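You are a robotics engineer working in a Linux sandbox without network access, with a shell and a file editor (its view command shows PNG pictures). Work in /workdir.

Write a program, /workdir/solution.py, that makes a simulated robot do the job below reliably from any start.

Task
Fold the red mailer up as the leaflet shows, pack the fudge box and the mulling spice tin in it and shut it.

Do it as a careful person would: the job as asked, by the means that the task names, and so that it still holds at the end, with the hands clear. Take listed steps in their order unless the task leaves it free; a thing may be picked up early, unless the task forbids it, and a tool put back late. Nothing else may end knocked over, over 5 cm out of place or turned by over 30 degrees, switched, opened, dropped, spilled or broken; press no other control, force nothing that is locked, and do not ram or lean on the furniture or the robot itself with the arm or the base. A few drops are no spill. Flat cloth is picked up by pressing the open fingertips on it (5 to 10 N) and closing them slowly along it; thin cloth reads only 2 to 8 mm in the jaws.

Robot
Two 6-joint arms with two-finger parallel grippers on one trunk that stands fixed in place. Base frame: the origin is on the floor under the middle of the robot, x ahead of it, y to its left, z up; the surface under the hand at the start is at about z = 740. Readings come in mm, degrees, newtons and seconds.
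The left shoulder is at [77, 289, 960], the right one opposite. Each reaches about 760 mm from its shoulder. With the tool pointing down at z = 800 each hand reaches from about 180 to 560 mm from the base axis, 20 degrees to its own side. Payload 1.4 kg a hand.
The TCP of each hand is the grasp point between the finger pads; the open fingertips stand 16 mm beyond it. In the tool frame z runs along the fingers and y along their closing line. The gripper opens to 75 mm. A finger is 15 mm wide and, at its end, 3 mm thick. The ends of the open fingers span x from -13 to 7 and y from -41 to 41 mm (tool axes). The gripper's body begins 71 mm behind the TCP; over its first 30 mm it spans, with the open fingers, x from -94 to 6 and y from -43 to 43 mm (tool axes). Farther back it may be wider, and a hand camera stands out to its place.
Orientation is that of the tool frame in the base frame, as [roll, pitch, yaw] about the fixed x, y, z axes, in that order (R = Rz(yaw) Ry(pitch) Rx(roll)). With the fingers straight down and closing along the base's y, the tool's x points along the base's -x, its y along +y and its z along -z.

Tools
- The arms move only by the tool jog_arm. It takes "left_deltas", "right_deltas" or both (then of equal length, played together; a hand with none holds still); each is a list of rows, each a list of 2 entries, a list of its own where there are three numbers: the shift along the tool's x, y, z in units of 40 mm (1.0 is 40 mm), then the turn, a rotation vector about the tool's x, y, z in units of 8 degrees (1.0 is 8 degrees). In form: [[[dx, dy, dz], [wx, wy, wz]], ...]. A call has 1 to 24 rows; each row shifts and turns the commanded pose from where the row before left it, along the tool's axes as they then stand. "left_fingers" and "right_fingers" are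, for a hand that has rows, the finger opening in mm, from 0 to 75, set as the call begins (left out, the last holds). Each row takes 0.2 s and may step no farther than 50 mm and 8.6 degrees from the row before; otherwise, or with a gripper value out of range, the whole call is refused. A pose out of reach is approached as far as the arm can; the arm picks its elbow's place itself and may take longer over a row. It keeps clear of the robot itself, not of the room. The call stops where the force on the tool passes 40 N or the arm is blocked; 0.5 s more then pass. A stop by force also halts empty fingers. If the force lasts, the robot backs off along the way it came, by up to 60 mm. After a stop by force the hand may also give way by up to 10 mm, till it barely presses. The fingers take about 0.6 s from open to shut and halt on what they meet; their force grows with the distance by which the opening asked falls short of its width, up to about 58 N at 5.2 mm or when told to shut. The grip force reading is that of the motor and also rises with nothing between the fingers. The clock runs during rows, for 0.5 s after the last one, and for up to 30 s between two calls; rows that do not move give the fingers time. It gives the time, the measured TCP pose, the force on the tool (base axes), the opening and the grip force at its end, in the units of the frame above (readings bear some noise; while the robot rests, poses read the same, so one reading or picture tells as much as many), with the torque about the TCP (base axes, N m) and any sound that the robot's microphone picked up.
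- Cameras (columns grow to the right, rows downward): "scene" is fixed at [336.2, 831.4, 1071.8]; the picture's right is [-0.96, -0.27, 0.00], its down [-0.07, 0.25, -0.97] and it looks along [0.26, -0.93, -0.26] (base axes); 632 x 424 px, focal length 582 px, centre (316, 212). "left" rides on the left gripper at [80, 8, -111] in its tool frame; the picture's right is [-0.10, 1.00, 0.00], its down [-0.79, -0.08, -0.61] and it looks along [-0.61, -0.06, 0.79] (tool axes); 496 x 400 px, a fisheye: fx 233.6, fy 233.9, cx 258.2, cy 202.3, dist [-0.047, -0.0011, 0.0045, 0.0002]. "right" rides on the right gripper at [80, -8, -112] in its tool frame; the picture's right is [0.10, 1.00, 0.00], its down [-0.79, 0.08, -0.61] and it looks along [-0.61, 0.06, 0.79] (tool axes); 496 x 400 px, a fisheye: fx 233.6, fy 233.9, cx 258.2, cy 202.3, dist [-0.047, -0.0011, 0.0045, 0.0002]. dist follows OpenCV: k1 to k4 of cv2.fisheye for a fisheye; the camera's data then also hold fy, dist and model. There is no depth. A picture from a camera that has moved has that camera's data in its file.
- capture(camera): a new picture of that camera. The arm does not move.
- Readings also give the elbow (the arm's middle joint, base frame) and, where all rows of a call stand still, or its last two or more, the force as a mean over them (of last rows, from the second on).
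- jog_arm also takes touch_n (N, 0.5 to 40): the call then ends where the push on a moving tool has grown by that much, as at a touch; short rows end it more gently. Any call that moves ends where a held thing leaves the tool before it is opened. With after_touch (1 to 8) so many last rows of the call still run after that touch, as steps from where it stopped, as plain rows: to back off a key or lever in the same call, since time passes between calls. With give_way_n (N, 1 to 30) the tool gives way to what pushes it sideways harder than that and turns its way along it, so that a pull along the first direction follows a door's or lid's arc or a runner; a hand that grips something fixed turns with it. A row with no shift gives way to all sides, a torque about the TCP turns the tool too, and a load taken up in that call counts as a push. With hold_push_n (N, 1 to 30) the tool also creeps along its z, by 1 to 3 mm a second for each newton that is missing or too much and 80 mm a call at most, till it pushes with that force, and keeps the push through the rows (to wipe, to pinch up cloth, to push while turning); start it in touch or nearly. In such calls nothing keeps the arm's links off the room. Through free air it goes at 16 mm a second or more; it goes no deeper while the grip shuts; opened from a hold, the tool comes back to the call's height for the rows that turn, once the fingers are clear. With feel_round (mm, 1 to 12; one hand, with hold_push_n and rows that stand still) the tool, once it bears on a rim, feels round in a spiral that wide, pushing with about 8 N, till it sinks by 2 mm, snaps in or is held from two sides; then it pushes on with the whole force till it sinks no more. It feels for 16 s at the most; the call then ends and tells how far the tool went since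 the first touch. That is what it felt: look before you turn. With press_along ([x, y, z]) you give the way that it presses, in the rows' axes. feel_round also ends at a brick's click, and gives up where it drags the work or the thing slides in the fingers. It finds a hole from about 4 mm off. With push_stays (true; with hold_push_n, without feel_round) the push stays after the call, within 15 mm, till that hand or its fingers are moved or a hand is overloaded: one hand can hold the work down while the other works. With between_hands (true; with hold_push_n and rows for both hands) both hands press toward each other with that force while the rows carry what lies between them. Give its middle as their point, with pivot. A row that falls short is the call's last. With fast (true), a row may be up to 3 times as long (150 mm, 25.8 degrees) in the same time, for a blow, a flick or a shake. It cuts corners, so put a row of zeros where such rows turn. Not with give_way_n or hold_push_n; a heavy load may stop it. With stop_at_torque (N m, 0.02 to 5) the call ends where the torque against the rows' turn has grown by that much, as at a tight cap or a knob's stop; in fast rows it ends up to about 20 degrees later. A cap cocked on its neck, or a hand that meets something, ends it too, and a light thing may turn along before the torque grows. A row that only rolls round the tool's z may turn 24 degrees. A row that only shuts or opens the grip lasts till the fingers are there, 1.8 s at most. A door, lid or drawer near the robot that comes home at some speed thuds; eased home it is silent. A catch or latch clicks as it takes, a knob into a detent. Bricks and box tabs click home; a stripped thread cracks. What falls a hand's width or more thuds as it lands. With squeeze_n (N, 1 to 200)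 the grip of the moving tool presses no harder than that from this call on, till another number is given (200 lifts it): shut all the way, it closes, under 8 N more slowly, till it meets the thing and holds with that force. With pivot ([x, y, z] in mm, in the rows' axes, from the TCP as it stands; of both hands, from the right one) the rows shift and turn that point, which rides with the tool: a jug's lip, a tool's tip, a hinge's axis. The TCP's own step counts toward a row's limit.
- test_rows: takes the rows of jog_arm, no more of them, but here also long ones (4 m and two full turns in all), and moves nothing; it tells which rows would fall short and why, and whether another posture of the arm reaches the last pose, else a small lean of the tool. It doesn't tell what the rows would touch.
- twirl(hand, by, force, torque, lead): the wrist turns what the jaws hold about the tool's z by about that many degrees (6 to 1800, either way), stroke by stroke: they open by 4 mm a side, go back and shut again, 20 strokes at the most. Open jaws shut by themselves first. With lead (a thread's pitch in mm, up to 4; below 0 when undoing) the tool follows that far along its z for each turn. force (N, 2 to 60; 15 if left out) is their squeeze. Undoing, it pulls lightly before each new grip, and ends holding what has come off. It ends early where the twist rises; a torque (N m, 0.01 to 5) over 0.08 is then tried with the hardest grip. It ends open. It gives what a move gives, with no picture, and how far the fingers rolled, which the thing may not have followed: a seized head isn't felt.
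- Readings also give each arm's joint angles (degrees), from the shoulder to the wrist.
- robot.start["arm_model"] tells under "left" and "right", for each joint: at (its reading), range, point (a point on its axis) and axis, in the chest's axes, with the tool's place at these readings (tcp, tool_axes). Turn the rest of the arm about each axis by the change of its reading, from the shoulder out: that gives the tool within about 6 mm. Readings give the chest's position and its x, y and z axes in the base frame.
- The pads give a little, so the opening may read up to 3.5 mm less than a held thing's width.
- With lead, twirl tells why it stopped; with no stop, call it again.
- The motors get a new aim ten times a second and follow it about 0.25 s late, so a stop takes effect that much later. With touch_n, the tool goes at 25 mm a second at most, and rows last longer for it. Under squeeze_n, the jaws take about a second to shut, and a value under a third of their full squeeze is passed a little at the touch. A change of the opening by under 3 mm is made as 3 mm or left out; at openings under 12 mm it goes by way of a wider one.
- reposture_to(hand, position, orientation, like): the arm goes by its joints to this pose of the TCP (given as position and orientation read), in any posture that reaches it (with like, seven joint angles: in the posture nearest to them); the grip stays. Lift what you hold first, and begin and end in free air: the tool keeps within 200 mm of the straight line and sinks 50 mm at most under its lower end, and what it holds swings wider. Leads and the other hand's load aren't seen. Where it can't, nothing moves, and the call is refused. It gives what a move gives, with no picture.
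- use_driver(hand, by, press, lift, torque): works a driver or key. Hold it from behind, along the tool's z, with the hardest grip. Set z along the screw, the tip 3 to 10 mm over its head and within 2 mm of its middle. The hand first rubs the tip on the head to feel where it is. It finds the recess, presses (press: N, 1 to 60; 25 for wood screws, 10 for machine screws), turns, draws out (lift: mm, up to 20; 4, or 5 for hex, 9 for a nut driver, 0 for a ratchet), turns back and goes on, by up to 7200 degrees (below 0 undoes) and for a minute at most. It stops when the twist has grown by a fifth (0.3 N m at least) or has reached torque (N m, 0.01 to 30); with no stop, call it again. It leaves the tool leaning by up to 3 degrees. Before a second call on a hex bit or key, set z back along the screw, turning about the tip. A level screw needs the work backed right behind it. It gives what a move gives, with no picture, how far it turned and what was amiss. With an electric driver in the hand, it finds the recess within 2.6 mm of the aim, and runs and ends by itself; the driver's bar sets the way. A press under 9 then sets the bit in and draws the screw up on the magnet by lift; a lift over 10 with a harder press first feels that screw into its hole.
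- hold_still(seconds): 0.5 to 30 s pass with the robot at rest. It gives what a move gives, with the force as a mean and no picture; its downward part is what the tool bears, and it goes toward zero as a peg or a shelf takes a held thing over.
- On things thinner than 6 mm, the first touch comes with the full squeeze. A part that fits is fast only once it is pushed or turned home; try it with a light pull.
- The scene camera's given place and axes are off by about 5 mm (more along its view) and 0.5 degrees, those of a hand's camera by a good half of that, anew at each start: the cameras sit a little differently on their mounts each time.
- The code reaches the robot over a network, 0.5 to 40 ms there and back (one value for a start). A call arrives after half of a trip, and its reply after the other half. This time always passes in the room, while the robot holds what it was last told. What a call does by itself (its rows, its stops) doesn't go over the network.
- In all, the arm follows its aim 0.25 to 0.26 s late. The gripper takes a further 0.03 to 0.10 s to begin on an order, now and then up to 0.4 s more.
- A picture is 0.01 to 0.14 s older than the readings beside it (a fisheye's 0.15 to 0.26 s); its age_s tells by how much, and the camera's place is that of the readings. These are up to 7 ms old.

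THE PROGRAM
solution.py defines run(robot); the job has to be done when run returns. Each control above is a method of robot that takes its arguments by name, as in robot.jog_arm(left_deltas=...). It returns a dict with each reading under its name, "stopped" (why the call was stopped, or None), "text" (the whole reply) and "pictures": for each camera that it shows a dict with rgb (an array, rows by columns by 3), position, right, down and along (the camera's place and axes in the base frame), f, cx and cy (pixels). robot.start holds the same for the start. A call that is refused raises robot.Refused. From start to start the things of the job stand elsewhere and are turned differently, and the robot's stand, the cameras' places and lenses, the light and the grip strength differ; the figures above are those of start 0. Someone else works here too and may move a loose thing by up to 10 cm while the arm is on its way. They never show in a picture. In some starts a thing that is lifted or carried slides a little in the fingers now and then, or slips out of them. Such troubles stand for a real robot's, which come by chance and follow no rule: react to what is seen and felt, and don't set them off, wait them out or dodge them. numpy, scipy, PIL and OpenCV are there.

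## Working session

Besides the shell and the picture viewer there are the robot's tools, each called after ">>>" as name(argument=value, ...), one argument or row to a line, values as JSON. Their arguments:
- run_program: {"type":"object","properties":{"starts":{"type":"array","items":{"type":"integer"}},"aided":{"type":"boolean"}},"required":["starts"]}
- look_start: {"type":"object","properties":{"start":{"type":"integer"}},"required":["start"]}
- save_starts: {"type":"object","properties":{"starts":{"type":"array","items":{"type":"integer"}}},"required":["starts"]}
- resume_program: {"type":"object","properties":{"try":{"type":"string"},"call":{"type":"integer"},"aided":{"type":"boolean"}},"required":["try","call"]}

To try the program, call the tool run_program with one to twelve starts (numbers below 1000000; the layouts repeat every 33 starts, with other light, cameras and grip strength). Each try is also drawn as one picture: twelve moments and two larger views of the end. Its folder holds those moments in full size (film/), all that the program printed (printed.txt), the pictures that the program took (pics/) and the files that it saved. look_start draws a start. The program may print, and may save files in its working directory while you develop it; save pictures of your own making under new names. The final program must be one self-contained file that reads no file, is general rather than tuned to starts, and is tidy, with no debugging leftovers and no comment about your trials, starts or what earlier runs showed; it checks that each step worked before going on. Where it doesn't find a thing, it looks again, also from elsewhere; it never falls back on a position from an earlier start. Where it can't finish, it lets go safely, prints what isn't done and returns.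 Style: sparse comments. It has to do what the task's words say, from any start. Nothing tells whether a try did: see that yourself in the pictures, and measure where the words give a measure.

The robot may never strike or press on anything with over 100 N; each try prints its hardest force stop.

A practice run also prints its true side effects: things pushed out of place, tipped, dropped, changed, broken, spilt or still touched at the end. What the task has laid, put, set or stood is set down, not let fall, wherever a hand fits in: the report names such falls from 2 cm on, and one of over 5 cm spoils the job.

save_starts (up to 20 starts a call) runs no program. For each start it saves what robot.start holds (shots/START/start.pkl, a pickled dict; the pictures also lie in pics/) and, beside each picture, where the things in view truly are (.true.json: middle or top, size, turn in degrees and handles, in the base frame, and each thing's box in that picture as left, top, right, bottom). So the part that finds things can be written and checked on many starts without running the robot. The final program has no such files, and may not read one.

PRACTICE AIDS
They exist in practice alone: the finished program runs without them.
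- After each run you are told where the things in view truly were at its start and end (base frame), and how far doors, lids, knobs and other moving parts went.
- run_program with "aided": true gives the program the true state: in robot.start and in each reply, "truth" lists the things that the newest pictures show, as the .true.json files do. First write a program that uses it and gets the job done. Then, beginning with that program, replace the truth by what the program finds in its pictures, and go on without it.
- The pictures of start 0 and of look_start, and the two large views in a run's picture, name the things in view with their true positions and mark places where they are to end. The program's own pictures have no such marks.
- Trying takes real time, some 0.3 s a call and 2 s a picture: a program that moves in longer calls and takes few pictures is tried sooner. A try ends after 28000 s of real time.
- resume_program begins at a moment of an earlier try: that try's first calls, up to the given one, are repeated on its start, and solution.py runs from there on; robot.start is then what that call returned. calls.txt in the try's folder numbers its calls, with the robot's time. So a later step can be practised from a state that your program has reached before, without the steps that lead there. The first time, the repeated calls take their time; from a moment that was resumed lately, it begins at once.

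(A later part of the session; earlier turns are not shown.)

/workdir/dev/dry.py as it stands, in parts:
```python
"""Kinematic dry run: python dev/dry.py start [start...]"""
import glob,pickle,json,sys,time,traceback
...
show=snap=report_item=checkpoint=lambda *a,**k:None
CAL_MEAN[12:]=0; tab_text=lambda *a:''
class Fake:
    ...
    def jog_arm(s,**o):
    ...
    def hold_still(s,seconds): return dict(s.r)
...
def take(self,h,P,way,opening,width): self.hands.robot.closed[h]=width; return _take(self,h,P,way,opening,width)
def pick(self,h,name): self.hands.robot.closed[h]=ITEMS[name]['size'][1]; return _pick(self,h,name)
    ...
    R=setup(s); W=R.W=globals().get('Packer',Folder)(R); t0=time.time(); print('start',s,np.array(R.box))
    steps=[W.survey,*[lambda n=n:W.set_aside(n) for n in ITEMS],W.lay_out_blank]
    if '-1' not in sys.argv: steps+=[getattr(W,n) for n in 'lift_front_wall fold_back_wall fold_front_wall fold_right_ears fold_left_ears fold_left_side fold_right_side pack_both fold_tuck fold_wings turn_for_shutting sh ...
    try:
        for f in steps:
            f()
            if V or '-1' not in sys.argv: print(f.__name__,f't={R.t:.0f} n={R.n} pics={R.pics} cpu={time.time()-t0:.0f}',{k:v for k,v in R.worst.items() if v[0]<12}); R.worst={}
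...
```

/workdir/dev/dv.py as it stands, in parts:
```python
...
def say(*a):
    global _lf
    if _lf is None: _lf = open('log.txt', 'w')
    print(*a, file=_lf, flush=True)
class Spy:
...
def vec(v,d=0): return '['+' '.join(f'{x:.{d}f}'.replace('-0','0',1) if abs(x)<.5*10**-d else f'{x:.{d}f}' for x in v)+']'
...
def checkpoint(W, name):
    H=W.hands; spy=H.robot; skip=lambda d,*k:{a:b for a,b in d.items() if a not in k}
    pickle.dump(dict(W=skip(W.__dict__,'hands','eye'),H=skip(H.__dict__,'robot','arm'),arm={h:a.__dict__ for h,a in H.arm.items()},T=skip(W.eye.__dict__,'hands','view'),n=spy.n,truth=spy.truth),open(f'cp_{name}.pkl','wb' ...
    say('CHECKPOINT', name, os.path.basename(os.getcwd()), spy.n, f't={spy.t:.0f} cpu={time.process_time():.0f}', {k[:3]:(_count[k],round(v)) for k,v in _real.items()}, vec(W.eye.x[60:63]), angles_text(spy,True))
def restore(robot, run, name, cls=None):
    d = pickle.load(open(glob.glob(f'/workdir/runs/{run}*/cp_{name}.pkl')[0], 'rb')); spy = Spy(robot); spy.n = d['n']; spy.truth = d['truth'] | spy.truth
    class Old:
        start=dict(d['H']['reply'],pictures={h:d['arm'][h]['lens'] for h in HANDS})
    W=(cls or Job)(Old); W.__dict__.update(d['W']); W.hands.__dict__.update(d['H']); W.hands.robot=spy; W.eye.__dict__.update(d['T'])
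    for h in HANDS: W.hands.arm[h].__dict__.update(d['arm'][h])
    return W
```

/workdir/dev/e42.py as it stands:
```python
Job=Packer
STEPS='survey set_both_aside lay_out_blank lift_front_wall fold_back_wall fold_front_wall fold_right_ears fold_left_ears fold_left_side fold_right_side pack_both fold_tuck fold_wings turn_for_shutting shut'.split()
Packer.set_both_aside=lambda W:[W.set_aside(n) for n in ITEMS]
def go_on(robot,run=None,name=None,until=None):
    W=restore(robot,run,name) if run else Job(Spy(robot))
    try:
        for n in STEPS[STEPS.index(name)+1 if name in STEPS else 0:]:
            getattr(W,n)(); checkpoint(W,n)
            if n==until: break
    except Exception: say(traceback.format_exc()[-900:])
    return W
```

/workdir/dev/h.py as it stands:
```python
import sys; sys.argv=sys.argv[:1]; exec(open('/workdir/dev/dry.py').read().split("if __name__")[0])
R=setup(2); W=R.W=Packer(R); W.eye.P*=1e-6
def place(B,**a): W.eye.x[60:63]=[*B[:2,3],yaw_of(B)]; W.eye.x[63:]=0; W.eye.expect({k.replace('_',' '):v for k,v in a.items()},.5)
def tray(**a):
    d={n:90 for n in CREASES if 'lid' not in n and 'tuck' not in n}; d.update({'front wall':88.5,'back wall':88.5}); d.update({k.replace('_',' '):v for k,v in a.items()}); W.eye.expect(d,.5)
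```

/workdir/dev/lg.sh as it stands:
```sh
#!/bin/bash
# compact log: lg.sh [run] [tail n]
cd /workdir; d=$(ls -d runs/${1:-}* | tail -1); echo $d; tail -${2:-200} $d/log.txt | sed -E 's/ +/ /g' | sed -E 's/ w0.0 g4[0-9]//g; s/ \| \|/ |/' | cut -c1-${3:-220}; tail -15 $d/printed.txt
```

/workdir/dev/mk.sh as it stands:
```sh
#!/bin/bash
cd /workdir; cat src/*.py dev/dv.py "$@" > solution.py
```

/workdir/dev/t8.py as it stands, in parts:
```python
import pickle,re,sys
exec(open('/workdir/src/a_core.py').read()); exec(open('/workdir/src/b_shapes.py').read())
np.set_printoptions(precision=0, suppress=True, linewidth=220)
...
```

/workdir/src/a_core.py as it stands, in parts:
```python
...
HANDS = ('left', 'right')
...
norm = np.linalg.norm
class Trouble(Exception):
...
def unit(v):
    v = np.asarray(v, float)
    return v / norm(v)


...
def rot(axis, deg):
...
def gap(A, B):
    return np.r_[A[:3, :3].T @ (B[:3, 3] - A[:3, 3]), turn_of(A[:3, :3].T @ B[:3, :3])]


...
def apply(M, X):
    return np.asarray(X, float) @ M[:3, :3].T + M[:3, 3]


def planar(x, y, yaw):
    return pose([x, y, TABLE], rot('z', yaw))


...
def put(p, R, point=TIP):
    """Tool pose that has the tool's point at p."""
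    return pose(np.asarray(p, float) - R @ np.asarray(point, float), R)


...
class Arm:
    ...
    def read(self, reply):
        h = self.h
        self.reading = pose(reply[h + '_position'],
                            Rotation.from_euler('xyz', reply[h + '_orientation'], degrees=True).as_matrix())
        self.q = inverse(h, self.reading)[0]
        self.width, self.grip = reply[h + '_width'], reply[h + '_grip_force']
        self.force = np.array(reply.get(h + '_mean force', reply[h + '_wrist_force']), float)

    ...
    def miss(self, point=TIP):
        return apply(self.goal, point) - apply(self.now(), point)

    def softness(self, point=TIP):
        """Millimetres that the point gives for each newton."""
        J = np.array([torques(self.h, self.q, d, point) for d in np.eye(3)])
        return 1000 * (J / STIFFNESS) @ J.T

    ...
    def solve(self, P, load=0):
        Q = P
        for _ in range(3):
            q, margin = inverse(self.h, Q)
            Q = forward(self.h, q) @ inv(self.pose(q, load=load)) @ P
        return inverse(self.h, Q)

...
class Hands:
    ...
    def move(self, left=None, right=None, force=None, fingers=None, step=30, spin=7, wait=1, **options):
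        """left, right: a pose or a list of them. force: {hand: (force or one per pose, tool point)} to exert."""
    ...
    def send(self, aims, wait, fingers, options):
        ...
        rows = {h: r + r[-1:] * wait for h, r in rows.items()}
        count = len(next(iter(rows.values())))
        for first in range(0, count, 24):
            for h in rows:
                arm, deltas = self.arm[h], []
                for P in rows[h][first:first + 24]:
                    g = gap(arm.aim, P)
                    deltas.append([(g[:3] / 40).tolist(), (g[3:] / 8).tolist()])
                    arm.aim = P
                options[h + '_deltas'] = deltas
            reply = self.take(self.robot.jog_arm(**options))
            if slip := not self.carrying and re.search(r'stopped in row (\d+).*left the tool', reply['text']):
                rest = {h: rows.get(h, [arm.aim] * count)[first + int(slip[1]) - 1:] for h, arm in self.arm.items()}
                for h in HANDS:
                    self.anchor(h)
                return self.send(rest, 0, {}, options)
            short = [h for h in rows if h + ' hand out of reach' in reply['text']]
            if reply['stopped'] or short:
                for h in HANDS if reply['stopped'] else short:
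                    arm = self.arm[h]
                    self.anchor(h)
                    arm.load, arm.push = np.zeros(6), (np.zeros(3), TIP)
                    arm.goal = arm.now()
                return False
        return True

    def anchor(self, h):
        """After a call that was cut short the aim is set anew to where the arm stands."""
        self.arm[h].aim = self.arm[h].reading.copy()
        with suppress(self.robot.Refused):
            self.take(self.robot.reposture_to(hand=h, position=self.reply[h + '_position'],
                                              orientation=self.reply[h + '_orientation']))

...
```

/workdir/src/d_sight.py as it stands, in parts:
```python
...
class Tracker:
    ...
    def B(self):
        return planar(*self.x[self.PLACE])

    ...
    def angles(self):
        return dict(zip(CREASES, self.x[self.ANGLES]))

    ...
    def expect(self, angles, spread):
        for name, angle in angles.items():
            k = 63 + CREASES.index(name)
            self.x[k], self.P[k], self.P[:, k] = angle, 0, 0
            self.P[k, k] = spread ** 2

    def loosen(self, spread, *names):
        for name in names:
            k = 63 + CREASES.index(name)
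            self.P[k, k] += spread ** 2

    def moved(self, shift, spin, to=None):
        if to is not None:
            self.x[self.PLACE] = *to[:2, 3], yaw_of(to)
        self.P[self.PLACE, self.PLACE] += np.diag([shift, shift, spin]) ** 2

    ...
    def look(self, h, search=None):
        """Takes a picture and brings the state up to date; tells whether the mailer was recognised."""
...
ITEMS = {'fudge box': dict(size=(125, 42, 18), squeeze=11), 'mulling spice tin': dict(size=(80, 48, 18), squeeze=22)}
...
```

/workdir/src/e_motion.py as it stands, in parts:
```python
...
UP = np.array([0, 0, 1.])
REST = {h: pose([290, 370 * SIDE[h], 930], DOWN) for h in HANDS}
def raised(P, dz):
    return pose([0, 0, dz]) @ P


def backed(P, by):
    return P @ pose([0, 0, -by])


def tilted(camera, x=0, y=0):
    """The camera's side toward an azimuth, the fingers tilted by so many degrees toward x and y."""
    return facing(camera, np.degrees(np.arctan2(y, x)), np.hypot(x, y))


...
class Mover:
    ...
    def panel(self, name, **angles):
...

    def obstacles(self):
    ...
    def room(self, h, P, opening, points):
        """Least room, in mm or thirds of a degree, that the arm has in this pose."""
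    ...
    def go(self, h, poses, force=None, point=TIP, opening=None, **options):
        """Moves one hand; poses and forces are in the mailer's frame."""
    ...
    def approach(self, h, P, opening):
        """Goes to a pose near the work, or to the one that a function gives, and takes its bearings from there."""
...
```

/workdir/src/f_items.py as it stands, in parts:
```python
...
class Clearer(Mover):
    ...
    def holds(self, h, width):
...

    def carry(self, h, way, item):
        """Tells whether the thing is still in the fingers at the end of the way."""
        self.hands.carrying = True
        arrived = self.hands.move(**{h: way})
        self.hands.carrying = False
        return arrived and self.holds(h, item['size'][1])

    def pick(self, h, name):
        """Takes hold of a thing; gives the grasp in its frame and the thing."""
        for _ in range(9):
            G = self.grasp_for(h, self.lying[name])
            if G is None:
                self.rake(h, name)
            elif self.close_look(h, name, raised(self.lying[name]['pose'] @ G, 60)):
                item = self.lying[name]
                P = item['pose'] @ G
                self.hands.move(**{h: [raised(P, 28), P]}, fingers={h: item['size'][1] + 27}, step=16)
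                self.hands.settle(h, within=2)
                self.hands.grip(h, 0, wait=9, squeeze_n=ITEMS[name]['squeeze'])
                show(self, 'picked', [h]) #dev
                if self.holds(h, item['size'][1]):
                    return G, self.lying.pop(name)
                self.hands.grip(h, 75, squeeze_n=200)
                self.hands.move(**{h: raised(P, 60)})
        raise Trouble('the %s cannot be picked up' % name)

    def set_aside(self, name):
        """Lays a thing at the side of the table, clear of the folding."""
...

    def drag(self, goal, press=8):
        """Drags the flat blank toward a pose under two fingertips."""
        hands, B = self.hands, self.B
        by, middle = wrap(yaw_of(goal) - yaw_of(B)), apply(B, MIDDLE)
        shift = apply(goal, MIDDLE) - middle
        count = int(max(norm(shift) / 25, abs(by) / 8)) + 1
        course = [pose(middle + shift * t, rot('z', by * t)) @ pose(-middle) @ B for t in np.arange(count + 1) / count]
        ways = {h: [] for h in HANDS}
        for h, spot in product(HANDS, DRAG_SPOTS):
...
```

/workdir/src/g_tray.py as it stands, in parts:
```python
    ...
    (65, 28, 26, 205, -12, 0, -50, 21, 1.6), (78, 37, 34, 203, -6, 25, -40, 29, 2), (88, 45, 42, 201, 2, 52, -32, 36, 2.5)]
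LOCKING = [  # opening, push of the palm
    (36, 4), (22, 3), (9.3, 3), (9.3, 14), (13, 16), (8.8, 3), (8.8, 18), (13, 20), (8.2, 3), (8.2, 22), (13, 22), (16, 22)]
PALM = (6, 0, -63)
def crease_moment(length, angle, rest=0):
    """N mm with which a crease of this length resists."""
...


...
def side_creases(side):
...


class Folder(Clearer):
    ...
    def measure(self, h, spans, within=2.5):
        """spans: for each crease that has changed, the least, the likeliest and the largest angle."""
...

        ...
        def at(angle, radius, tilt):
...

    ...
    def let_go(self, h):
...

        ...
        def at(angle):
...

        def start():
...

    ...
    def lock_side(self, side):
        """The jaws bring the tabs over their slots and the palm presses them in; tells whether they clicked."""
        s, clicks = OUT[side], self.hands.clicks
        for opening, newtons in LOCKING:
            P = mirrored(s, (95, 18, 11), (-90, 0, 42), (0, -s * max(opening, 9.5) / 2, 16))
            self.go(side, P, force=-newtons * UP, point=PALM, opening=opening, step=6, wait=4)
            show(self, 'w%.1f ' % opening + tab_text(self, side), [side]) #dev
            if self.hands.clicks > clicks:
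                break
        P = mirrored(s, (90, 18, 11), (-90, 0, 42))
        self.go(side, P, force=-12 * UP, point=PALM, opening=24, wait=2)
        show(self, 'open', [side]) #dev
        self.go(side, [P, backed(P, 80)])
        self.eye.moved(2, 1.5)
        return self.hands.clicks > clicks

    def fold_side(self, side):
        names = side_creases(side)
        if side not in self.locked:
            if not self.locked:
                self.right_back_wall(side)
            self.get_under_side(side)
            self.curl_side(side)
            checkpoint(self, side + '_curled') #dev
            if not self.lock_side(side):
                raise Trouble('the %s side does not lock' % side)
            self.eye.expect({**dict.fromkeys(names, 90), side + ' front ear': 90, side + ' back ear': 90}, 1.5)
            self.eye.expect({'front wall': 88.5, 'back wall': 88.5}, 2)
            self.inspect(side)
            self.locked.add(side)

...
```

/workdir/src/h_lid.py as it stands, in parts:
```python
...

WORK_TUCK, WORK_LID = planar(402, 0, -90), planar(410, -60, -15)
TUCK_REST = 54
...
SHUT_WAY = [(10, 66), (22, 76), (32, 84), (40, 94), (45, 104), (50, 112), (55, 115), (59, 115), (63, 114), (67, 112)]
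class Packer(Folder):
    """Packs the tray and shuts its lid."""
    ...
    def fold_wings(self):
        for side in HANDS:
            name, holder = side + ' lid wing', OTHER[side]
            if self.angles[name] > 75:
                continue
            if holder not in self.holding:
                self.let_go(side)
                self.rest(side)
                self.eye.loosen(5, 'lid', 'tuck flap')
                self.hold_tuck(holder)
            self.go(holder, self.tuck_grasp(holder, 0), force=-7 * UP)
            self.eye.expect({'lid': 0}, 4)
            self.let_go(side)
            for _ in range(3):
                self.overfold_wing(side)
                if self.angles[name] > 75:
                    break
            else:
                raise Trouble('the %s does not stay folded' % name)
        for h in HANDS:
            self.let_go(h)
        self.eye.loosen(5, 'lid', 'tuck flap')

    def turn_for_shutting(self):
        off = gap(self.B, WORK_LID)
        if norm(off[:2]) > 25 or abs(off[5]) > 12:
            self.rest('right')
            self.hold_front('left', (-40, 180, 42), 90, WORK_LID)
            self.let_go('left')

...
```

```bash
cd /workdir && cp src/h_lid.py dev/old_h_lid.py && python - <<'EOF'
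import re
s=open('src/h_lid.py').read()
i=s.index("    def turn_for_shutting(self):")
s=s[:i]+'''    def on_lid(self, lid, tuck, r, d):
        """Points on the tuck flap and on the lid, r and d from the crease between them."""
        return np.array([apply(self.panel('tuck flap', lid=lid, tuck_flap=tuck), (15, 229 + r, 0)),
                         apply(self.panel('lid', lid=lid), (15, 229 - d, 0))])

    def felt(self, guess):
        """Lid, tuck, r and d as the right hand's fingertips tell them."""
        tips = apply(self.at('right'), [fingertip(k, self.hands.arm['right'].width) for k in (0, 1)])
        return least_squares(lambda v: (self.on_lid(*v) - tips)[:, 1:].ravel(), guess).x

    def lid_push(self, p, lid, rest):
        """The force at p that turns the lid, and the way from p to its hinge."""
        lever = (p - apply(self.panel('lid'), (0, 119.4, 1.5))) * [0, 1, 1]
        return np.cross([1, 0, 0], lever) * crease_moment(164, lid - rest) / (lever @ lever), -unit(lever)

    def bend_tuck(self):
        """One fingertip on the tuck flap bends it and draws the lid along; gives the state reached and the force."""
        arm, tip, (lid_rest, tuck_rest) = self.hands.arm['right'], fingertip(0, 66), (self.angles[n] for n in LID)
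        extra, end = np.zeros(3), max(33, lid_rest + 2)
        for share, tilt in ((0, 25), (.3, 14), (.55, 5), (.8, -2), (1, -6)):
            lid, tuck = lid_rest + (end - lid_rest) * share ** .8, tuck_rest + (88 - tuck_rest) * share
            p, crease = self.on_lid(lid, tuck, 36, 0)
            push, inward = self.lid_push(p, lid, lid_rest)
            push += inward * (4 * (tuck - tuck_rest) - np.cross(p - crease, push)[0]) / np.cross(p - crease, inward)[0]
            self.go('right', put(p, pinch_way(max(tilt, lid - 42)), tip), force=push + extra, point=tip, opening=66, step=10)
            show(self, 'a%d/%d' % (lid, tuck), ['right'], tip) #dev
            extra += .5 * np.linalg.solve(arm.softness(tip), arm.miss(tip)) @ self.B[:3, :3] * [0, 1, 1]
        return lid, tuck

    def guide_tuck_in(self):
        """The jaws pinch lid and tuck flap together and swing them down till the flap is behind the front wall."""
        arm, rest = self.hands.arm['right'], self.angles['lid']
        first, _ = self.bend_tuck()
        r, d, more = 36, 33, 0
        for lid, tuck, radial in SHUT_WAY:
            lid = max(lid, first)
            for _ in range(3 if lid > 60 else 1):
                a, b = self.on_lid(lid, tuck, r, d)
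                push, inward = self.lid_push((a + b) / 2, lid, rest)
                P = put((a + b) / 2, pinch_way(np.degrees(np.arctan2(b[2] - a[2], b[1] - a[1]))))
                self.go('right', P, force=push + more * unit(push) + radial * inward, opening=norm(b - a), step=8, wait=2)
                now = self.felt([lid, tuck, r, d])
                show(self, 'c%d/%d %s' % (lid, tuck, vec(now)), ['right']) #dev
                r, d = np.clip(now[2:], 26, 44)
                more = np.clip(more + .1 * (lid - now[0]), -1.5, 4)
                if now[0] > lid - 3:
                    break
        return d

    def press_lid(self, d):
        """The finger on the lid goes on pressing while the other leaves the tuck flap."""
        narrow = self.hands.arm['right'].width
        for lid, opening, tilt, newtons in ((71, narrow + 7, 27, 3), (74, narrow + 14, 16, 3), (79, 62, 3, 3), (85, 62, 3, 4),
                                            (91, 62, 3, 6), (91, 62, 3, 12)):
            tip = fingertip(1, opening)
            P = put(self.on_lid(lid, 90, 0, d)[1], pinch_way(tilt), tip)
            self.go('right', P, force=newtons * self.panel('lid', lid=lid)[:3, 2], point=tip, opening=opening, step=6, wait=2)
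            show(self, 'p%d' % lid, ['right'], tip) #dev
        self.go('right', [raised(P, z) for z in (8, 40, 90)], step=15)

    def shut(self):
        self.rest('left')
        for _ in range(4):
            if self.angles['lid'] > 86:
                return
            self.approach('right', lambda: put(self.on_lid(*(self.angles[n] for n in LID), 36, 0)[0] + 25 * UP,
                                               pinch_way(25), fingertip(0, 66)), 66)
            self.press_lid(self.guide_tuck_in())
            self.eye.moved(4, 2)
            self.eye.expect({'left lid wing': 92, 'right lid wing': 92}, 3)
            self.measure('right', {'lid': (30, 88, 94), 'tuck flap': (30, 88, 110)}, 30)
        raise Trouble('the lid does not stay shut')
'''
s=s.replace("WORK_TUCK, WORK_LID = planar(402, 0, -90), planar(410, -60, -15)","WORK_TUCK = planar(402, 0, -90)\nLID = ('lid', 'tuck flap')")
s=re.sub(r"SHUT_WAY = .*\n","""SHUT_WAY = [  # lid, tuck flap, push toward the hinge
    (35, 92, 3.5), (38, 100, 3.2), (42, 108, 2.8), (47, 114, 2.5), (54, 115, 2.2), (61, 114, 2), (68, 113, 2)]


def fingertip(k, opening):
    \"\"\"Tool point of the finger on the tuck flap (0) or on the lid (1).\"\"\"
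    return np.array([0, (.5 - k) * opening, 16])


def pinch_way(tilt):
    return rot('x', tilt) @ tilted(0, -12, 0)
""",s)
s=s.replace("if self.angles[name] > 75:","if self.angles[name] > 85:")
open('src/h_lid.py','w').write(s)

s=open('src/g_tray.py').read()
s=s.replace("""LOCKING = [  # opening, push of the palm
    (36, 4), (22, 3), (9.3, 3), (9.3, 14), (13, 16), (8.8, 3), (8.8, 18), (13, 20), (8.2, 3), (8.2, 22), (13, 22), (16, 22)]""",
"""LOCKING = [  # opening, squeeze, push of the palm
    (36, 200, 4), (22, 200, 3), (9.3, 200, 3), (0, 13, 3), (0, 13, 22), (0, 18, 4), (0, 18, 28), (13, 200, 24),
    (0, 26, 3), (0, 26, 32), (13, 200, 26)]""")
s=s.replace("""        for opening, newtons in LOCKING:""","""        for opening, squeeze, newtons in LOCKING:""")
s=s.replace("""point=PALM, opening=opening, step=6, wait=4)
            show(self, 'w%.1f ' % opening""","""point=PALM, opening=opening, squeeze_n=squeeze, step=6, wait=4)
            show(self, 'w%.1f/%d ' % (opening, squeeze)""")
s=s.replace("""        self.go(side, P, force=-12 * UP, point=PALM, opening=24, wait=2)""","""        self.go(side, P, force=-22 * UP, point=PALM, opening=18, squeeze_n=200, wait=4)""")
s=s.replace("""        self.go(side, [P, backed(P, 80)])
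        self.eye.moved(2, 1.5)""","""        self.go(side, [P, backed(P, 80)], opening=24)
        self.eye.moved(2, 1.5)""")
s=s.replace("self.eye.expect({'front wall': 88.5, 'back wall': 88.5}, 2)","self.eye.expect({'front wall': 90, 'back wall': 90}, 1)")
open('src/g_tray.py','w').write(s)
for f in ('dev/e42.py','dev/dry.py'):
    s=open(f).read().replace(' turn_for_shutting',''); open(f,'w').write(s)
EOF
python - <<'EOF'
exec(open('/workdir/dev/h.py').read())
print(pinch_way(0).round(2), pinch_way(0)@fingertip(0,60))
EOF
sed -i 's/^CAL_MEAN\[12:\]=0; tab_text=lambda \*a:.., *$//' dev/dry.py; sed -i "s/tab_text=lambda \*a:''/tab_text=vec=lambda *a:''/" dev/dry.py; python dev/dry.py 2 2>&1 | tail -8
```

```text
[[ 1.  0. -0.]
 [ 0. -1.  0.]
 [-0. -0. -1.]] [ -3. -30. -16.]
fold_left_side t=338 n=181 pics=46 cpu=11 {}
fold_right_side t=392 n=216 pics=50 cpu=11 {}
pack_both t=441 n=238 pics=52 cpu=12 {}
fold_tuck t=466 n=248 pics=54 cpu=12 {'joint': (10, 'fold_tuck:97')}
    travel left lack 4 ends 12 23
fold_wings t=554 n=299 pics=59 cpu=17 {'joint': (7, 'overfold_wing:119')}
    travel right lack 1 ends 28 5
shut t=592 n=322 pics=61 cpu=19 {}
```

```bash
cd /workdir && cat dev/r.py
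cat > dev/r.py <<'EOF'
def run(robot):
    t=robot.start['time']
    try:
        if t>650:
            W=restore(robot,'072','fold_wings'); W.eye.expect({'back wall':90.5},.7); W.eye.loosen(4,'lid','tuck flap'); W.shut()
            W.hands.robot.hold_still(seconds=20); W.eye.look('right'); show(W,'end')
        elif t>450:
            W=restore(robot,'073','right_curled'); say(W.lock_side('right'))
        else:
            W=restore(robot,'071','left_curled'); say(W.lock_side('left'))
    except Exception: say(traceback.format_exc()[-900:])
EOF
dev/mk.sh dev/e42.py dev/r.py
```

```text
def run(robot):
    W=restore(robot,'071','left_curled'); side='left'; names=side_creases(side)
    try:
        say('click',W.lock_side(side))
        W.eye.expect({**dict.fromkeys(names, 90), side + ' front ear': 90, side + ' back ear': 90}, 1.5)
        W.eye.expect({'front wall': 88.5, 'back wall': 88.5}, 2); W.inspect(side); W.locked.add(side); checkpoint(W,'fold_left_side')
        W.fold_right_side(); checkpoint(W,'fold_right_side')
    except Exception: say(traceback.format_exc()[-900:])
```

>>> resume_program(
  try="071_start2",
  call=242,
  aided=true,
)

```text
start 2: the program ran to its end; ended at 428 s after 10 calls; force stops 0; side effects: gift box front is still touched; picture: runs/074_start2/film.png
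truly, at the start (base frame, mm): red mailer middle [394.0, 55.0, 741.0], turned -88.0 degrees; fudge box middle [485.0, 322.0, 749.0], turned 28.0 degrees; red mailer inside top [398.0, 55.0, 743.0], turned -88.0 degrees; mulling spice tin middle [320.0, -296.0, 749.0], turned -126.0 degrees; red mailer right front ear middle [312.0, -63.0, 741.0], turned to -0.0 degrees (shut 90.0, open 0.0); red mailer right inner wall middle [402.0, -139.0, 741.0], turned to 0.0 degrees (shut 90.0, open 0.0); red mailer right wall top middle [401.0, -105.0, 741.0], turned to 0.0 degrees (shut 90.0, open 0.0); red mailer right outer wall middle [399.0, -70.0, 741.0], turned to -0.0 degrees (shut 90.0, open 0.0); red mailer front wall middle [306.0, 51.0, 741.0], turned to 0.0 degrees (shut 90.0, open 0.0); red mailer right back ear middle [485.0, -56.0, 741.0], turned to 0.0 degrees (shut 90.0, open 0.0); red mailer back wall middle [482.0, 59.0, 741.0], turned to -0.0 degrees (shut 90.0, open 0.0); red mailer right lid wing middle [573.0, -43.0, 741.0], turned to 0.0 degrees (shut 90.0, open 0.0); red mailer left front ear middle [303.0, 166.0, 741.0], turned to -0.0 degrees (shut 90.0, open 0.0); red mailer left outer wall middle [389.0, 180.0, 741.0], turned to -0.0 degrees (shut 90.0, open 0.0); red mailer lid middle [568.0, 62.0, 741.0], turned to -0.0 degrees (shut 90.0, open 0.0); red mailer left inner wall middle [386.0, 249.0, 741.0], turned to 0.0 degrees (shut 90.0, open 0.0)
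truly, at the end (base frame, mm): red mailer middle [424.0, -4.0, 741.0], turned -89.0 degrees; fudge box middle [405.0, 482.0, 749.0], turned 0.0 degrees; mulling spice tin middle [403.0, -480.0, 749.0], turned 180.0 degrees; red mailer front wall middle [368.0, -5.0, 773.0], turned to 90.9 degrees (shut 90.0, open 0.0); red mailer left wall top middle [422.0, 86.0, 805.0], turned to 90.4 degrees (shut 90.0, open 0.0); red mailer right front ear middle [394.0, -94.0, 771.0], turned to 89.5 degrees (shut 90.0, open 0.0); red mailer left front ear middle [391.0, 86.0, 771.0], turned to 89.5 degrees (shut 90.0, open 0.0); red mailer left inner wall middle [422.0, 83.0, 773.0], turned to 89.0 degrees (shut 90.0, open 0.0); red mailer left outer wall middle [422.0, 90.0, 773.0], turned to 89.6 degrees (shut 90.0, open 0.0); red mailer left back ear middle [454.0, 87.0, 772.0], turned to 89.5 degrees (shut 90.0, open 0.0); red mailer right back ear middle [457.0, -94.0, 772.0], turned to 88.8 degrees (shut 90.0, open 0.0); red mailer right outer wall middle [426.0, -129.0, 742.0], turned to 0.7 degrees (shut 90.0, open 0.0); red mailer back wall middle [480.0, -3.0, 773.0], turned to 89.2 degrees (shut 90.0, open 0.0); red mailer left lid wing middle [493.0, 103.0, 858.0], turned to 0.0 degrees (shut 90.0, open 0.0); red mailer right wall top middle [426.0, -164.0, 742.0], turned to 0.9 degrees (shut 90.0, open 0.0); red mailer lid middle [495.0, -3.0, 858.0], turned to -14.0 degrees (shut 90.0, open 0.0)
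truly, parts that move: red mailer right front ear turns from 90 (shut) to 0 (open) degrees: -0 at the start, -0 to 89.5 on the way, 89.5 at the end; red mailer right inner wall turns from 90 (shut) to 0 (open) degrees: 0 at the start, 0 to 0 on the way, 0 at the end; red mailer right wall top turns from 90 (shut) to 0 (open) degrees: 0 at the start, 0 to 0.9 on the way, 0.9 at the end; red mailer right outer wall turns from 90 (shut) to 0 (open) degrees: -0 at the start, -0 to 0.8 on the way, 0.7 at the end; red mailer front wall turns from 90 (shut) to 0 (open) degrees: 0 at the start, 0 to 91.2 on the way, 90.9 at the end; red mailer right back ear turns from 90 (shut) to 0 (open) degrees: 0 at the start, 0 to 88.8 on the way, 88.8 at the end; red mailer back wall turns from 90 (shut) to 0 (open) degrees: -0 at the start, -0 to 89.3 on the way, 89.2 at the end; red mailer right lid wing turns from 90 (shut) to 0 (open) degrees: 0 at the start, -0.1 to 0 on the way, -0.1 at the end
```

>>> resume_program(
  try="072_start2",
  call=400,
  aided=true,
)

```text
start 2: the program ran to its end; ended at 771 s after 32 calls; force stops 0; side effects: none; picture: runs/075_start2/film.png
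truly, at the start (base frame, mm): red mailer middle [394.0, 55.0, 741.0], turned -88.0 degrees; fudge box middle [485.0, 322.0, 749.0], turned 28.0 degrees; red mailer inside top [398.0, 55.0, 743.0], turned -88.0 degrees; mulling spice tin middle [320.0, -296.0, 749.0], turned -126.0 degrees; red mailer right front ear middle [312.0, -63.0, 741.0], turned to -0.0 degrees (shut 90.0, open 0.0); red mailer right inner wall middle [402.0, -139.0, 741.0], turned to 0.0 degrees (shut 90.0, open 0.0); red mailer right wall top middle [401.0, -105.0, 741.0], turned to 0.0 degrees (shut 90.0, open 0.0); red mailer right outer wall middle [399.0, -70.0, 741.0], turned to -0.0 degrees (shut 90.0, open 0.0); red mailer front wall middle [306.0, 51.0, 741.0], turned to 0.0 degrees (shut 90.0, open 0.0); red mailer right back ear middle [485.0, -56.0, 741.0], turned to 0.0 degrees (shut 90.0, open 0.0); red mailer back wall middle [482.0, 59.0, 741.0], turned to -0.0 degrees (shut 90.0, open 0.0); red mailer right lid wing middle [573.0, -43.0, 741.0], turned to 0.0 degrees (shut 90.0, open 0.0); red mailer left front ear middle [303.0, 166.0, 741.0], turned to -0.0 degrees (shut 90.0, open 0.0); red mailer left outer wall middle [389.0, 180.0, 741.0], turned to -0.0 degrees (shut 90.0, open 0.0); red mailer lid middle [568.0, 62.0, 741.0], turned to -0.0 degrees (shut 90.0, open 0.0); red mailer left inner wall middle [386.0, 249.0, 741.0], turned to 0.0 degrees (shut 90.0, open 0.0)
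truly, at the end (base frame, mm): red mailer middle [402.0, 1.0, 741.0], turned -91.0 degrees; red mailer inside top [406.0, 1.0, 743.0], turned -91.0 degrees; red mailer right wall top middle [401.0, -89.0, 805.0], turned to 89.9 degrees (shut 90.0, open 0.0); red mailer right lid wing middle [402.0, -79.0, 779.0], turned to 94.9 degrees (shut 90.0, open 0.0); red mailer right outer wall middle [401.0, -93.0, 773.0], turned to 89.6 degrees (shut 90.0, open 0.0); red mailer right inner wall middle [401.0, -85.0, 774.0], turned to 89.5 degrees (shut 90.0, open 0.0); red mailer right back ear middle [431.0, -90.0, 771.0], turned to 89.5 degrees (shut 90.0, open 0.0); red mailer front wall middle [344.0, 2.0, 773.0], turned to 87.7 degrees (shut 90.0, open 0.0); red mailer lid middle [402.0, 1.0, 802.0], turned to 91.2 degrees (shut 90.0, open 0.0); red mailer tuck flap middle [348.0, 2.0, 772.0], turned to 88.3 degrees (shut 90.0, open 0.0); red mailer back wall middle [458.0, 0.0, 773.0], turned to 91.2 degrees (shut 90.0, open 0.0); red mailer left wall top middle [403.0, 91.0, 805.0], turned to 77.9 degrees (shut 90.0, open 0.0); red mailer left lid wing middle [404.0, 81.0, 779.0], turned to 94.6 degrees (shut 90.0, open 0.0); red mailer left front ear middle [371.0, 92.0, 773.0], turned to 89.5 degrees (shut 90.0, open 0.0); red mailer left inner wall middle [403.0, 87.0, 775.0], turned to 101.3 degrees (shut 90.0, open 0.0); red mailer left outer wall middle [403.0, 94.0, 773.0], turned to 89.7 degrees (shut 90.0, open 0.0)
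truly, parts that move: red mailer right front ear turns from 90 (shut) to 0 (open) degrees: -0 at the start, -0 to 90.6 on the way, 89.5 at the end; red mailer right inner wall turns from 90 (shut) to 0 (open) degrees: 0 at the start, 0 to 106.9 on the way, 89.5 at the end; red mailer right wall top turns from 90 (shut) to 0 (open) degrees: 0 at the start, 0 to 92 on the way, 89.9 at the end; red mailer right outer wall turns from 90 (shut) to 0 (open) degrees: -0 at the start, -0 to 90.4 on the way, 89.6 at the end; red mailer front wall turns from 90 (shut) to 0 (open) degrees: 0 at the start, 0 to 91.2 on the way, 87.7 at the end; red mailer right back ear turns from 90 (shut) to 0 (open) degrees: 0 at the start, 0 to 90.1 on the way, 89.5 at the end; red mailer back wall turns from 90 (shut) to 0 (open) degrees: -0 at the start, -0 to 91.2 on the way, 91.2 at the end; red mailer right lid wing turns from 90 (shut) to 0 (open) degrees: 0 at the start, -0.1 to 172 on the way, 94.9 at the end
```

```bash
cd /workdir; dev/lg.sh 074; dev/lg.sh 075
```

```text
runs/074_start2
[243] w36.0/200 tab58.3,7.1 l:[-79 14 10] e[-2 -4 -1] f[0 0 -4] w37.3 | B=89 F=91 lbe=90? lfe=90 li=56 lo=89 lt=98 L=-14 rbe=89 rfe=90 | [0.1 1.8 -0.7]
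[244] w22.0/200 tab71.1,3.5 l:[-85 15 12] e[-1 -3 1] f[0 0 -3] w23.5 g18 | li=80 lt=86 | [0.2 1.7 -0.8]
 ! 245 ['stopped in row 4 (left hand): the held thing left the tool; the commanded p'] [0 0 2] [-1 -1 2]
[248] w9.3/200 tab86.9,2.8 l:[-92 15 13] e[-2 -3 2] f[0 0 -3] w9.2 g6 | li=108 lt=72 | [0.4 1.8 -1.0] tilt1
[249] w0.0/13 tab86.9,2.7 l:[-92 15 12] e[-2 -3 1] f[0 0 -3] w9.2 g11 | [0.4 2.2 -1.1]
 ! 250 ['heard: click, click']
[250] w0.0/13 tab87.0,1.6 l:[-90 13 10] e[0 -5 -1] f[0 0 -22] w9.2 g11 | li=98 lt=83 | [0.5 2.2 -1.1]
[251] open l:[-88 15 10] e[2 -3 -1] f[0 0 -22] w18.1 | li=90 lt=90 | [0.5 2.2 -1.1]
True
runs/075_start2
travel right lack 0 ends 15 5
[405] look r ok 304/2/313 s3 d[0.2 0.4 0.0 0.0 -0.2 0.2] lt=90~1(78) li=90~1(101) | [-1.3 -0.6 -0.2]
[407] look r ok 278/4/289 s2 d[-0.2 -0.1 0.3 -0.1 0.1 0.0] lt=90~1(78) li=90~1(101) | [-1.3 -0.4 -0.1]
[408] a-10/56 r:[14 49 199] e[-1 2 1] w65.9 | B=91 F=89? lbe=90? lfe=90? li=101 lw=95 lo=90? lt=78 L=-11 rbe=90 rfe=90 ri=90 rw=95 ro=90 rt=90 T=60 | [-1.3 -0.5 -0.1]
[409] a6/65 r:[13 10 187] e[-2 2 2] f[0 0 -1] w65.9 | L=5 T=67 | [-1.2 -0.6 0.0]
[410] a16/73 r:[15 -11 170] e[0 3 0] f[0 0 -2] w65.9 | L=16 T=76 | [-1.2 -0.6 0.0]
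[411] a25/81 r:[14 -22 155] e[-1 7 3] f[0 1 -3] w65.9 | L=22 T=87 | [-1.2 -0.4 0.0]
[412] a33/88 r:[14 -33 138] e[-1 4 1] f[0 1 -4] w65.9 | L=32 T=94 | [-1.2 -0.5 0.0]
[413] c35/92 [34 101 37 38] r:[14 -9 126] e[-1 4 -4] f[0 2 -3] w50.0 | L=38 T=96 | [-1.6 5.0 0.8]
[414] c38/100 [38 102 37 39] r:[14 -13 121] e[-1 1 -1] f[0 1 -3] w50.0 | L=42 | [-1.5 5.1 0.8]
[415] c42/108 [42 108 37 39] r:[15 -16 115] e[0 0 0] f[0 1 -3] w47.0 | L=46 T=99 | [-1.1 6.1 0.9]
[416] c47/114 [49 115 35 39] r:[16 -19 106] e[1 -1 -1] f[0 1 -3] w42.4 | L=53 T=105 | [-1.1 6.1 0.9]
[417] c54/115 [55 114 34 39] r:[15 -22 99] e[0 -1 -1] f[0 1 -3] w42.4 | L=58 | [-1.2 6.1 0.9]
[418] c61/114 [56 114 37 36] r:[15 -24 97] e[0 1 6] f[0 1 -3] w42.1 | [-1.2 6.7 1.0]
[419] c61/114 [56 114 39 34] r:[15 -26 96] e[0 1 6] f[0 1 -3] w42.4 | [-1.3 6.9 0.9]
[420] c61/114 [60 115 40 33] r:[15 -28 91] e[0 1 2] f[0 1 -3] w42.1 | L=62 | [-1.3 6.9 0.9]
[421] c68/113 [67 113 39 32] r:[15 -32 81] e[0 0 2] f[0 1 -4] w41.9 | L=69 T=103 | [-1.3 7.1 0.9]
[422] p71 r:[17 -20 89] e[2 -2 -1] f[0 -1 -3] w48.9 | F=86 L=73 T=100 | [-0.9 0.1 -1.0]
[423] p74 r:[17 -20 85] e[2 -1 -1] f[0 -1 -3] w55.9 | L=75 | [-0.9 0.0 -1.0]
[424] p79 r:[17 -21 80] e[2 0 0] f[0 -1 -3] w62.1 | L=80 T=97 | [-0.6 -0.8 -1.3]
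[425] p85 r:[18 -24 65] e[3 -2 -6] f[0 0 -4] w62.1 | F=88 L=90 T=89 | [-0.6 -0.9 -1.3]
[426] p91 r:[17 -24 63] e[2 -1 0] f[0 0 -6] w62.1 | [-0.6 -1.0 -1.3]
[427] p91 r:[16 -23 64] e[1 -1 1] f[0 0 -12] w62.1 | [-0.6 -0.9 -1.3]
[430] look r ok 281/4/297 s1 d[-5.5 -5.0 -2.3 -1.0 1.2 -0.1] F=90~0(88) L=88~3(91) T=88~2(88) lt=90~1(78) li=90~1(101) lw=92~3(95) rw=92~3(95) | [-1.2 -0.6 0.4]
[432] look r ok 282/6/306 s1 d[0.3 -0.3 -0.4 0.0 0.0 0.1] L=87~1(91) lt=90~1(78) li=90~1(101) lw=92~3(95) rw=92~3(95) | [-1.0 -0.5 0.4]
[432] end l:[-367 -121 174] e[1 -1 0] w34.3 r:[122 -84 154] e[0 -1 1] w62.1 | [-1.0 -0.5 0.4]
```

```bash
cd /workdir && python - <<'EOF'
s=open('src/h_lid.py').read()
s=s.replace("""    (35, 92, 3.5), (38, 100, 3.2), (42, 108, 2.8), (47, 114, 2.5), (54, 115, 2.2), (61, 114, 2), (68, 113, 2)]""",
"""    (35, 94, 3), (38, 102, 2.8), (42, 110, 2.5), (47, 116, 2.2), (52, 116, 2), (61, 116, 2), (69, 114, 2)]""")
s=s.replace("""                now = self.felt([lid, tuck, r, d])
""","""                now = self.felt([lid, tuck, r, d])
                if lid < 60:
                    self.eye.moved(3, 1)
                    self.eye.expect(dict(zip(LID, now)), 5)
                    self.eye.look('right')
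                    now = self.felt(now)
""")
open('src/h_lid.py','w').write(s)

s=open('src/f_items.py').read()
old=s[s.index("    def carry(self, h, way, item):"):s.index("    def pick(self, h, name):")]
s=s.replace(old,'''    def carry(self, h, way, item):
        """Tells whether the thing got to the end of the way; if it is held up, it is taken back and set down."""
        hands, start, arrived = self.hands, self.hands.arm[h].goal, False
        hands.carrying = True
        with suppress(Trouble):
            arrived = hands.move(**{h: way})
        hands.carrying = False
        held = self.holds(h, item['size'][1])
        if held and not arrived:
            passed = np.argmin([norm(gap(P, hands.arm[h].now())) for P in way])
            hands.move(**{h: way[:passed][::-1] + [raised(start, 12), start]})
        return arrived and held

''')
s=s.replace("""    def drag(self, goal, press=8):""","""    def set_both_aside(self):
        for name in ITEMS:
            if abs(self.lying[name]['pose'][1, 3]) < 445:
                self.set_aside(name)

    def drag(self, goal, press=8):""")
open('src/f_items.py','w').write(s)

s=open('src/a_core.py').read()
old=s[s.index("                    arm.aim = P\n"):s.index("            if slip :=")]
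s=s.replace(old,"""                    arm.aim = P
                options[h + '_deltas'] = deltas
            try:
                reply = self.take(self.robot.jog_arm(**options))
            except self.robot.Refused as refusal:
                for h in rows:
                    self.anchor(h)
                    self.arm[h].goal = self.arm[h].now()
                raise Trouble('a move was refused (%s)' % refusal)
""")
open('src/a_core.py','w').write(s)
EOF
cat > src/i_run.py <<'EOF'


# ---------------------------------------------------------------- the job

def ears(side):
    return [side + ' back ear', side + ' front ear']


STEPS = [  # what is to be done, how, and the creases that it moves
    ('find the mailer and the two things', Packer.survey, []),
    ('set the two things aside', Packer.set_both_aside, []),
    ('lay out the blank', Packer.lay_out_blank, []),
    ('lift the front wall', Packer.lift_front_wall, ['front wall']),
    ('fold the back wall up', Packer.fold_back_wall, ['back wall']),
    ('fold the front wall up', Packer.fold_front_wall, ['front wall']),
    ('fold the right ears in', Packer.fold_right_ears, ['front wall', *ears('right')]),
    ('fold the left ears in', Packer.fold_left_ears, ['front wall', *ears('left')]),
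    ('lock the left side', Packer.fold_left_side, side_creases('left')),
    ('lock the right side', Packer.fold_right_side, side_creases('right')),
    ('pack the two things', Packer.pack_both, []),
    ('fold the tuck flap', Packer.fold_tuck, list(LID)),
    ('fold the wings', Packer.fold_wings, [*LID, 'left lid wing', 'right lid wing']),
    ('shut the lid', Packer.shut, list(LID))]


def take_hands_away(job):
    """Lets go of whatever is held and brings both hands to rest."""
    for h, arm in job.hands.arm.items():
        with suppress(Trouble):
            if h in job.holding:
                job.let_go(h)
            elif job.room(h, arm.now(), arm.width, job.obstacles()) < 10:
                job.hands.move(**{h: arm.now()}, fingers={h: arm.width + 16 * (arm.width > 1)}, wait=3, squeeze_n=200)
                job.hands.move(**{h: raised(backed(arm.now(), 60), 15)}, step=15)
    job.holding.clear()
    for h in HANDS * 2:
        with suppress(Trouble):
            if norm(gap(job.hands.arm[h].goal, REST[h])) > 15:
                job.rest(h)


def carry_out(job, step, creases):
    """Tries a step up to three times; gives what went wrong at the last, or None."""
    for again in range(3):
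        try:
            if again and job.lying | job.packed:
                job.eye.moved(15, 6)
                job.measure(HANDS[again % 2], {name: (-30, job.angles[name], 120) for name in creases}, 6)
            return step(job)
        except (Trouble, job.hands.robot.Refused) as trouble:
            say('TROUBLE', trouble, traceback.format_exc()[-500:]) #dev
            wrong = trouble
            take_hands_away(job)
    return wrong


def run(robot):
    job = Packer(robot)
    for k, (_, step, creases) in enumerate(STEPS):
        if isinstance(wrong := carry_out(job, step, creases), Exception):
            print('Stopped because %s. Not done: %s.' % (wrong, '; '.join(what for what, *_ in STEPS[k:])))
            return
    take_hands_away(job)
    print('The mailer is folded, packed and shut.')
EOF
cat > dev/e42.py <<'EOF'
Job=Packer
def go_on(robot,run=None,name=None,until=None,prepare=None):
    W=restore(robot,run,name) if run else Job(Spy(robot)); names=[s[1].__name__ for s in STEPS]
    if prepare: prepare(W)
    try:
        for what,step,creases in STEPS[names.index(name)+1 if name in names else 0:]:
            if isinstance(wrong:=carry_out(W,step,creases),Exception): say('GAVE UP',what,wrong); print('GAVE UP',what,wrong); return W
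            checkpoint(W,step.__name__)
            if step.__name__==until: return W
        take_hands_away(W); show(W,'END'); print('DONE')
    except Exception: say(traceback.format_exc()[-900:]); print('CRASH')
    return W
EOF
python - <<'EOF'
s=open('/workdir/dev/dry.py').read()
a=s.index("    steps=[W.survey"); b=s.index("    try:\n        for f in steps")
s=s[:a]+"    steps=[getattr(W,s[1].__name__) for s in STEPS[:3 if '-1' in sys.argv else 99]]\n"+s[b:]
open('/workdir/dev/dry.py','w').write(s)
EOF
python dev/dry.py 2 2>&1 | tail -4
cat > dev/r.py <<'EOF'
def run(robot):
    if robot.start['time']<1: return go_on(robot)
    def prep(W): W.eye.expect({'back wall':90.5},.7); W.eye.loosen(4,'lid','tuck flap')
    go_on(robot,'072','fold_wings',prepare=prep)
EOF
dev/mk.sh dev/e42.py dev/r.py
```

```text
    travel left lack 4 ends 12 23
fold_wings t=554 n=299 pics=59 cpu=16 {'joint': (7, 'overfold_wing:119')}
    travel right lack 1 ends 28 5
shut t=592 n=322 pics=66 cpu=17 {}
```

>>> resume_program(
  try="072_start2",
  call=400,
  aided=true,
)

```text
start 2: the program ran to its end; ended at 757 s after 37 calls; force stops 0; side effects: none; picture: runs/076_start2/film.png
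truly, at the start (base frame, mm): red mailer middle [394.0, 55.0, 741.0], turned -88.0 degrees; fudge box middle [485.0, 322.0, 749.0], turned 28.0 degrees; red mailer inside top [398.0, 55.0, 743.0], turned -88.0 degrees; mulling spice tin middle [320.0, -296.0, 749.0], turned -126.0 degrees; red mailer right front ear middle [312.0, -63.0, 741.0], turned to -0.0 degrees (shut 90.0, open 0.0); red mailer right inner wall middle [402.0, -139.0, 741.0], turned to 0.0 degrees (shut 90.0, open 0.0); red mailer right wall top middle [401.0, -105.0, 741.0], turned to 0.0 degrees (shut 90.0, open 0.0); red mailer right outer wall middle [399.0, -70.0, 741.0], turned to -0.0 degrees (shut 90.0, open 0.0); red mailer front wall middle [306.0, 51.0, 741.0], turned to 0.0 degrees (shut 90.0, open 0.0); red mailer right back ear middle [485.0, -56.0, 741.0], turned to 0.0 degrees (shut 90.0, open 0.0); red mailer back wall middle [482.0, 59.0, 741.0], turned to -0.0 degrees (shut 90.0, open 0.0); red mailer right lid wing middle [573.0, -43.0, 741.0], turned to 0.0 degrees (shut 90.0, open 0.0); red mailer left front ear middle [303.0, 166.0, 741.0], turned to -0.0 degrees (shut 90.0, open 0.0); red mailer left outer wall middle [389.0, 180.0, 741.0], turned to -0.0 degrees (shut 90.0, open 0.0); red mailer lid middle [568.0, 62.0, 741.0], turned to -0.0 degrees (shut 90.0, open 0.0); red mailer left inner wall middle [386.0, 249.0, 741.0], turned to 0.0 degrees (shut 90.0, open 0.0)
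truly, at the end (base frame, mm): red mailer middle [398.0, 0.0, 741.0], turned -91.0 degrees; fudge box middle [400.0, -2.0, 752.0], turned -90.0 degrees; red mailer inside top [402.0, 0.0, 743.0], turned -91.0 degrees; mulling spice tin middle [395.0, -2.0, 770.0], turned -90.0 degrees; red mailer right wall top middle [397.0, -90.0, 805.0], turned to 89.9 degrees (shut 90.0, open 0.0); red mailer left wall top middle [400.0, 91.0, 805.0], turned to 77.8 degrees (shut 90.0, open 0.0); red mailer right outer wall middle [397.0, -93.0, 773.0], turned to 89.6 degrees (shut 90.0, open 0.0); red mailer left outer wall middle [400.0, 94.0, 773.0], turned to 89.7 degrees (shut 90.0, open 0.0); red mailer right inner wall middle [397.0, -86.0, 774.0], turned to 89.5 degrees (shut 90.0, open 0.0); red mailer left inner wall middle [400.0, 87.0, 775.0], turned to 101.4 degrees (shut 90.0, open 0.0); red mailer right lid wing middle [398.0, -80.0, 779.0], turned to 94.8 degrees (shut 90.0, open 0.0); red mailer left lid wing middle [400.0, 80.0, 779.0], turned to 94.6 degrees (shut 90.0, open 0.0); red mailer front wall middle [341.0, 1.0, 773.0], turned to 87.7 degrees (shut 90.0, open 0.0); red mailer tuck flap middle [344.0, 1.0, 772.0], turned to 88.4 degrees (shut 90.0, open 0.0); red mailer lid middle [399.0, 0.0, 802.0], turned to 91.2 degrees (shut 90.0, open 0.0); red mailer back wall middle [454.0, 0.0, 773.0], turned to 91.2 degrees (shut 90.0, open 0.0)
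truly, parts that move: red mailer right front ear turns from 90 (shut) to 0 (open) degrees: -0 at the start, -0 to 89.5 on the way, 89.5 at the end; red mailer right inner wall turns from 90 (shut) to 0 (open) degrees: 0 at the start, 0 to 89.5 on the way, 89.5 at the end; red mailer right wall top turns from 90 (shut) to 0 (open) degrees: 0 at the start, 0 to 89.9 on the way, 89.9 at the end; red mailer right outer wall turns from 90 (shut) to 0 (open) degrees: -0 at the start, -0 to 89.6 on the way, 89.6 at the end; red mailer front wall turns from 90 (shut) to 0 (open) degrees: 0 at the start, 0 to 88.9 on the way, 87.7 at the end; red mailer right back ear turns from 90 (shut) to 0 (open) degrees: 0 at the start, 0 to 0 on the way, 0 at the end; red mailer back wall turns from 90 (shut) to 0 (open) degrees: -0 at the start, -0 to 91.2 on the way, 91.2 at the end; red mailer right lid wing turns from 90 (shut) to 0 (open) degrees: 0 at the start, 0 to 95 on the way, 94.8 at the end
DONE
```

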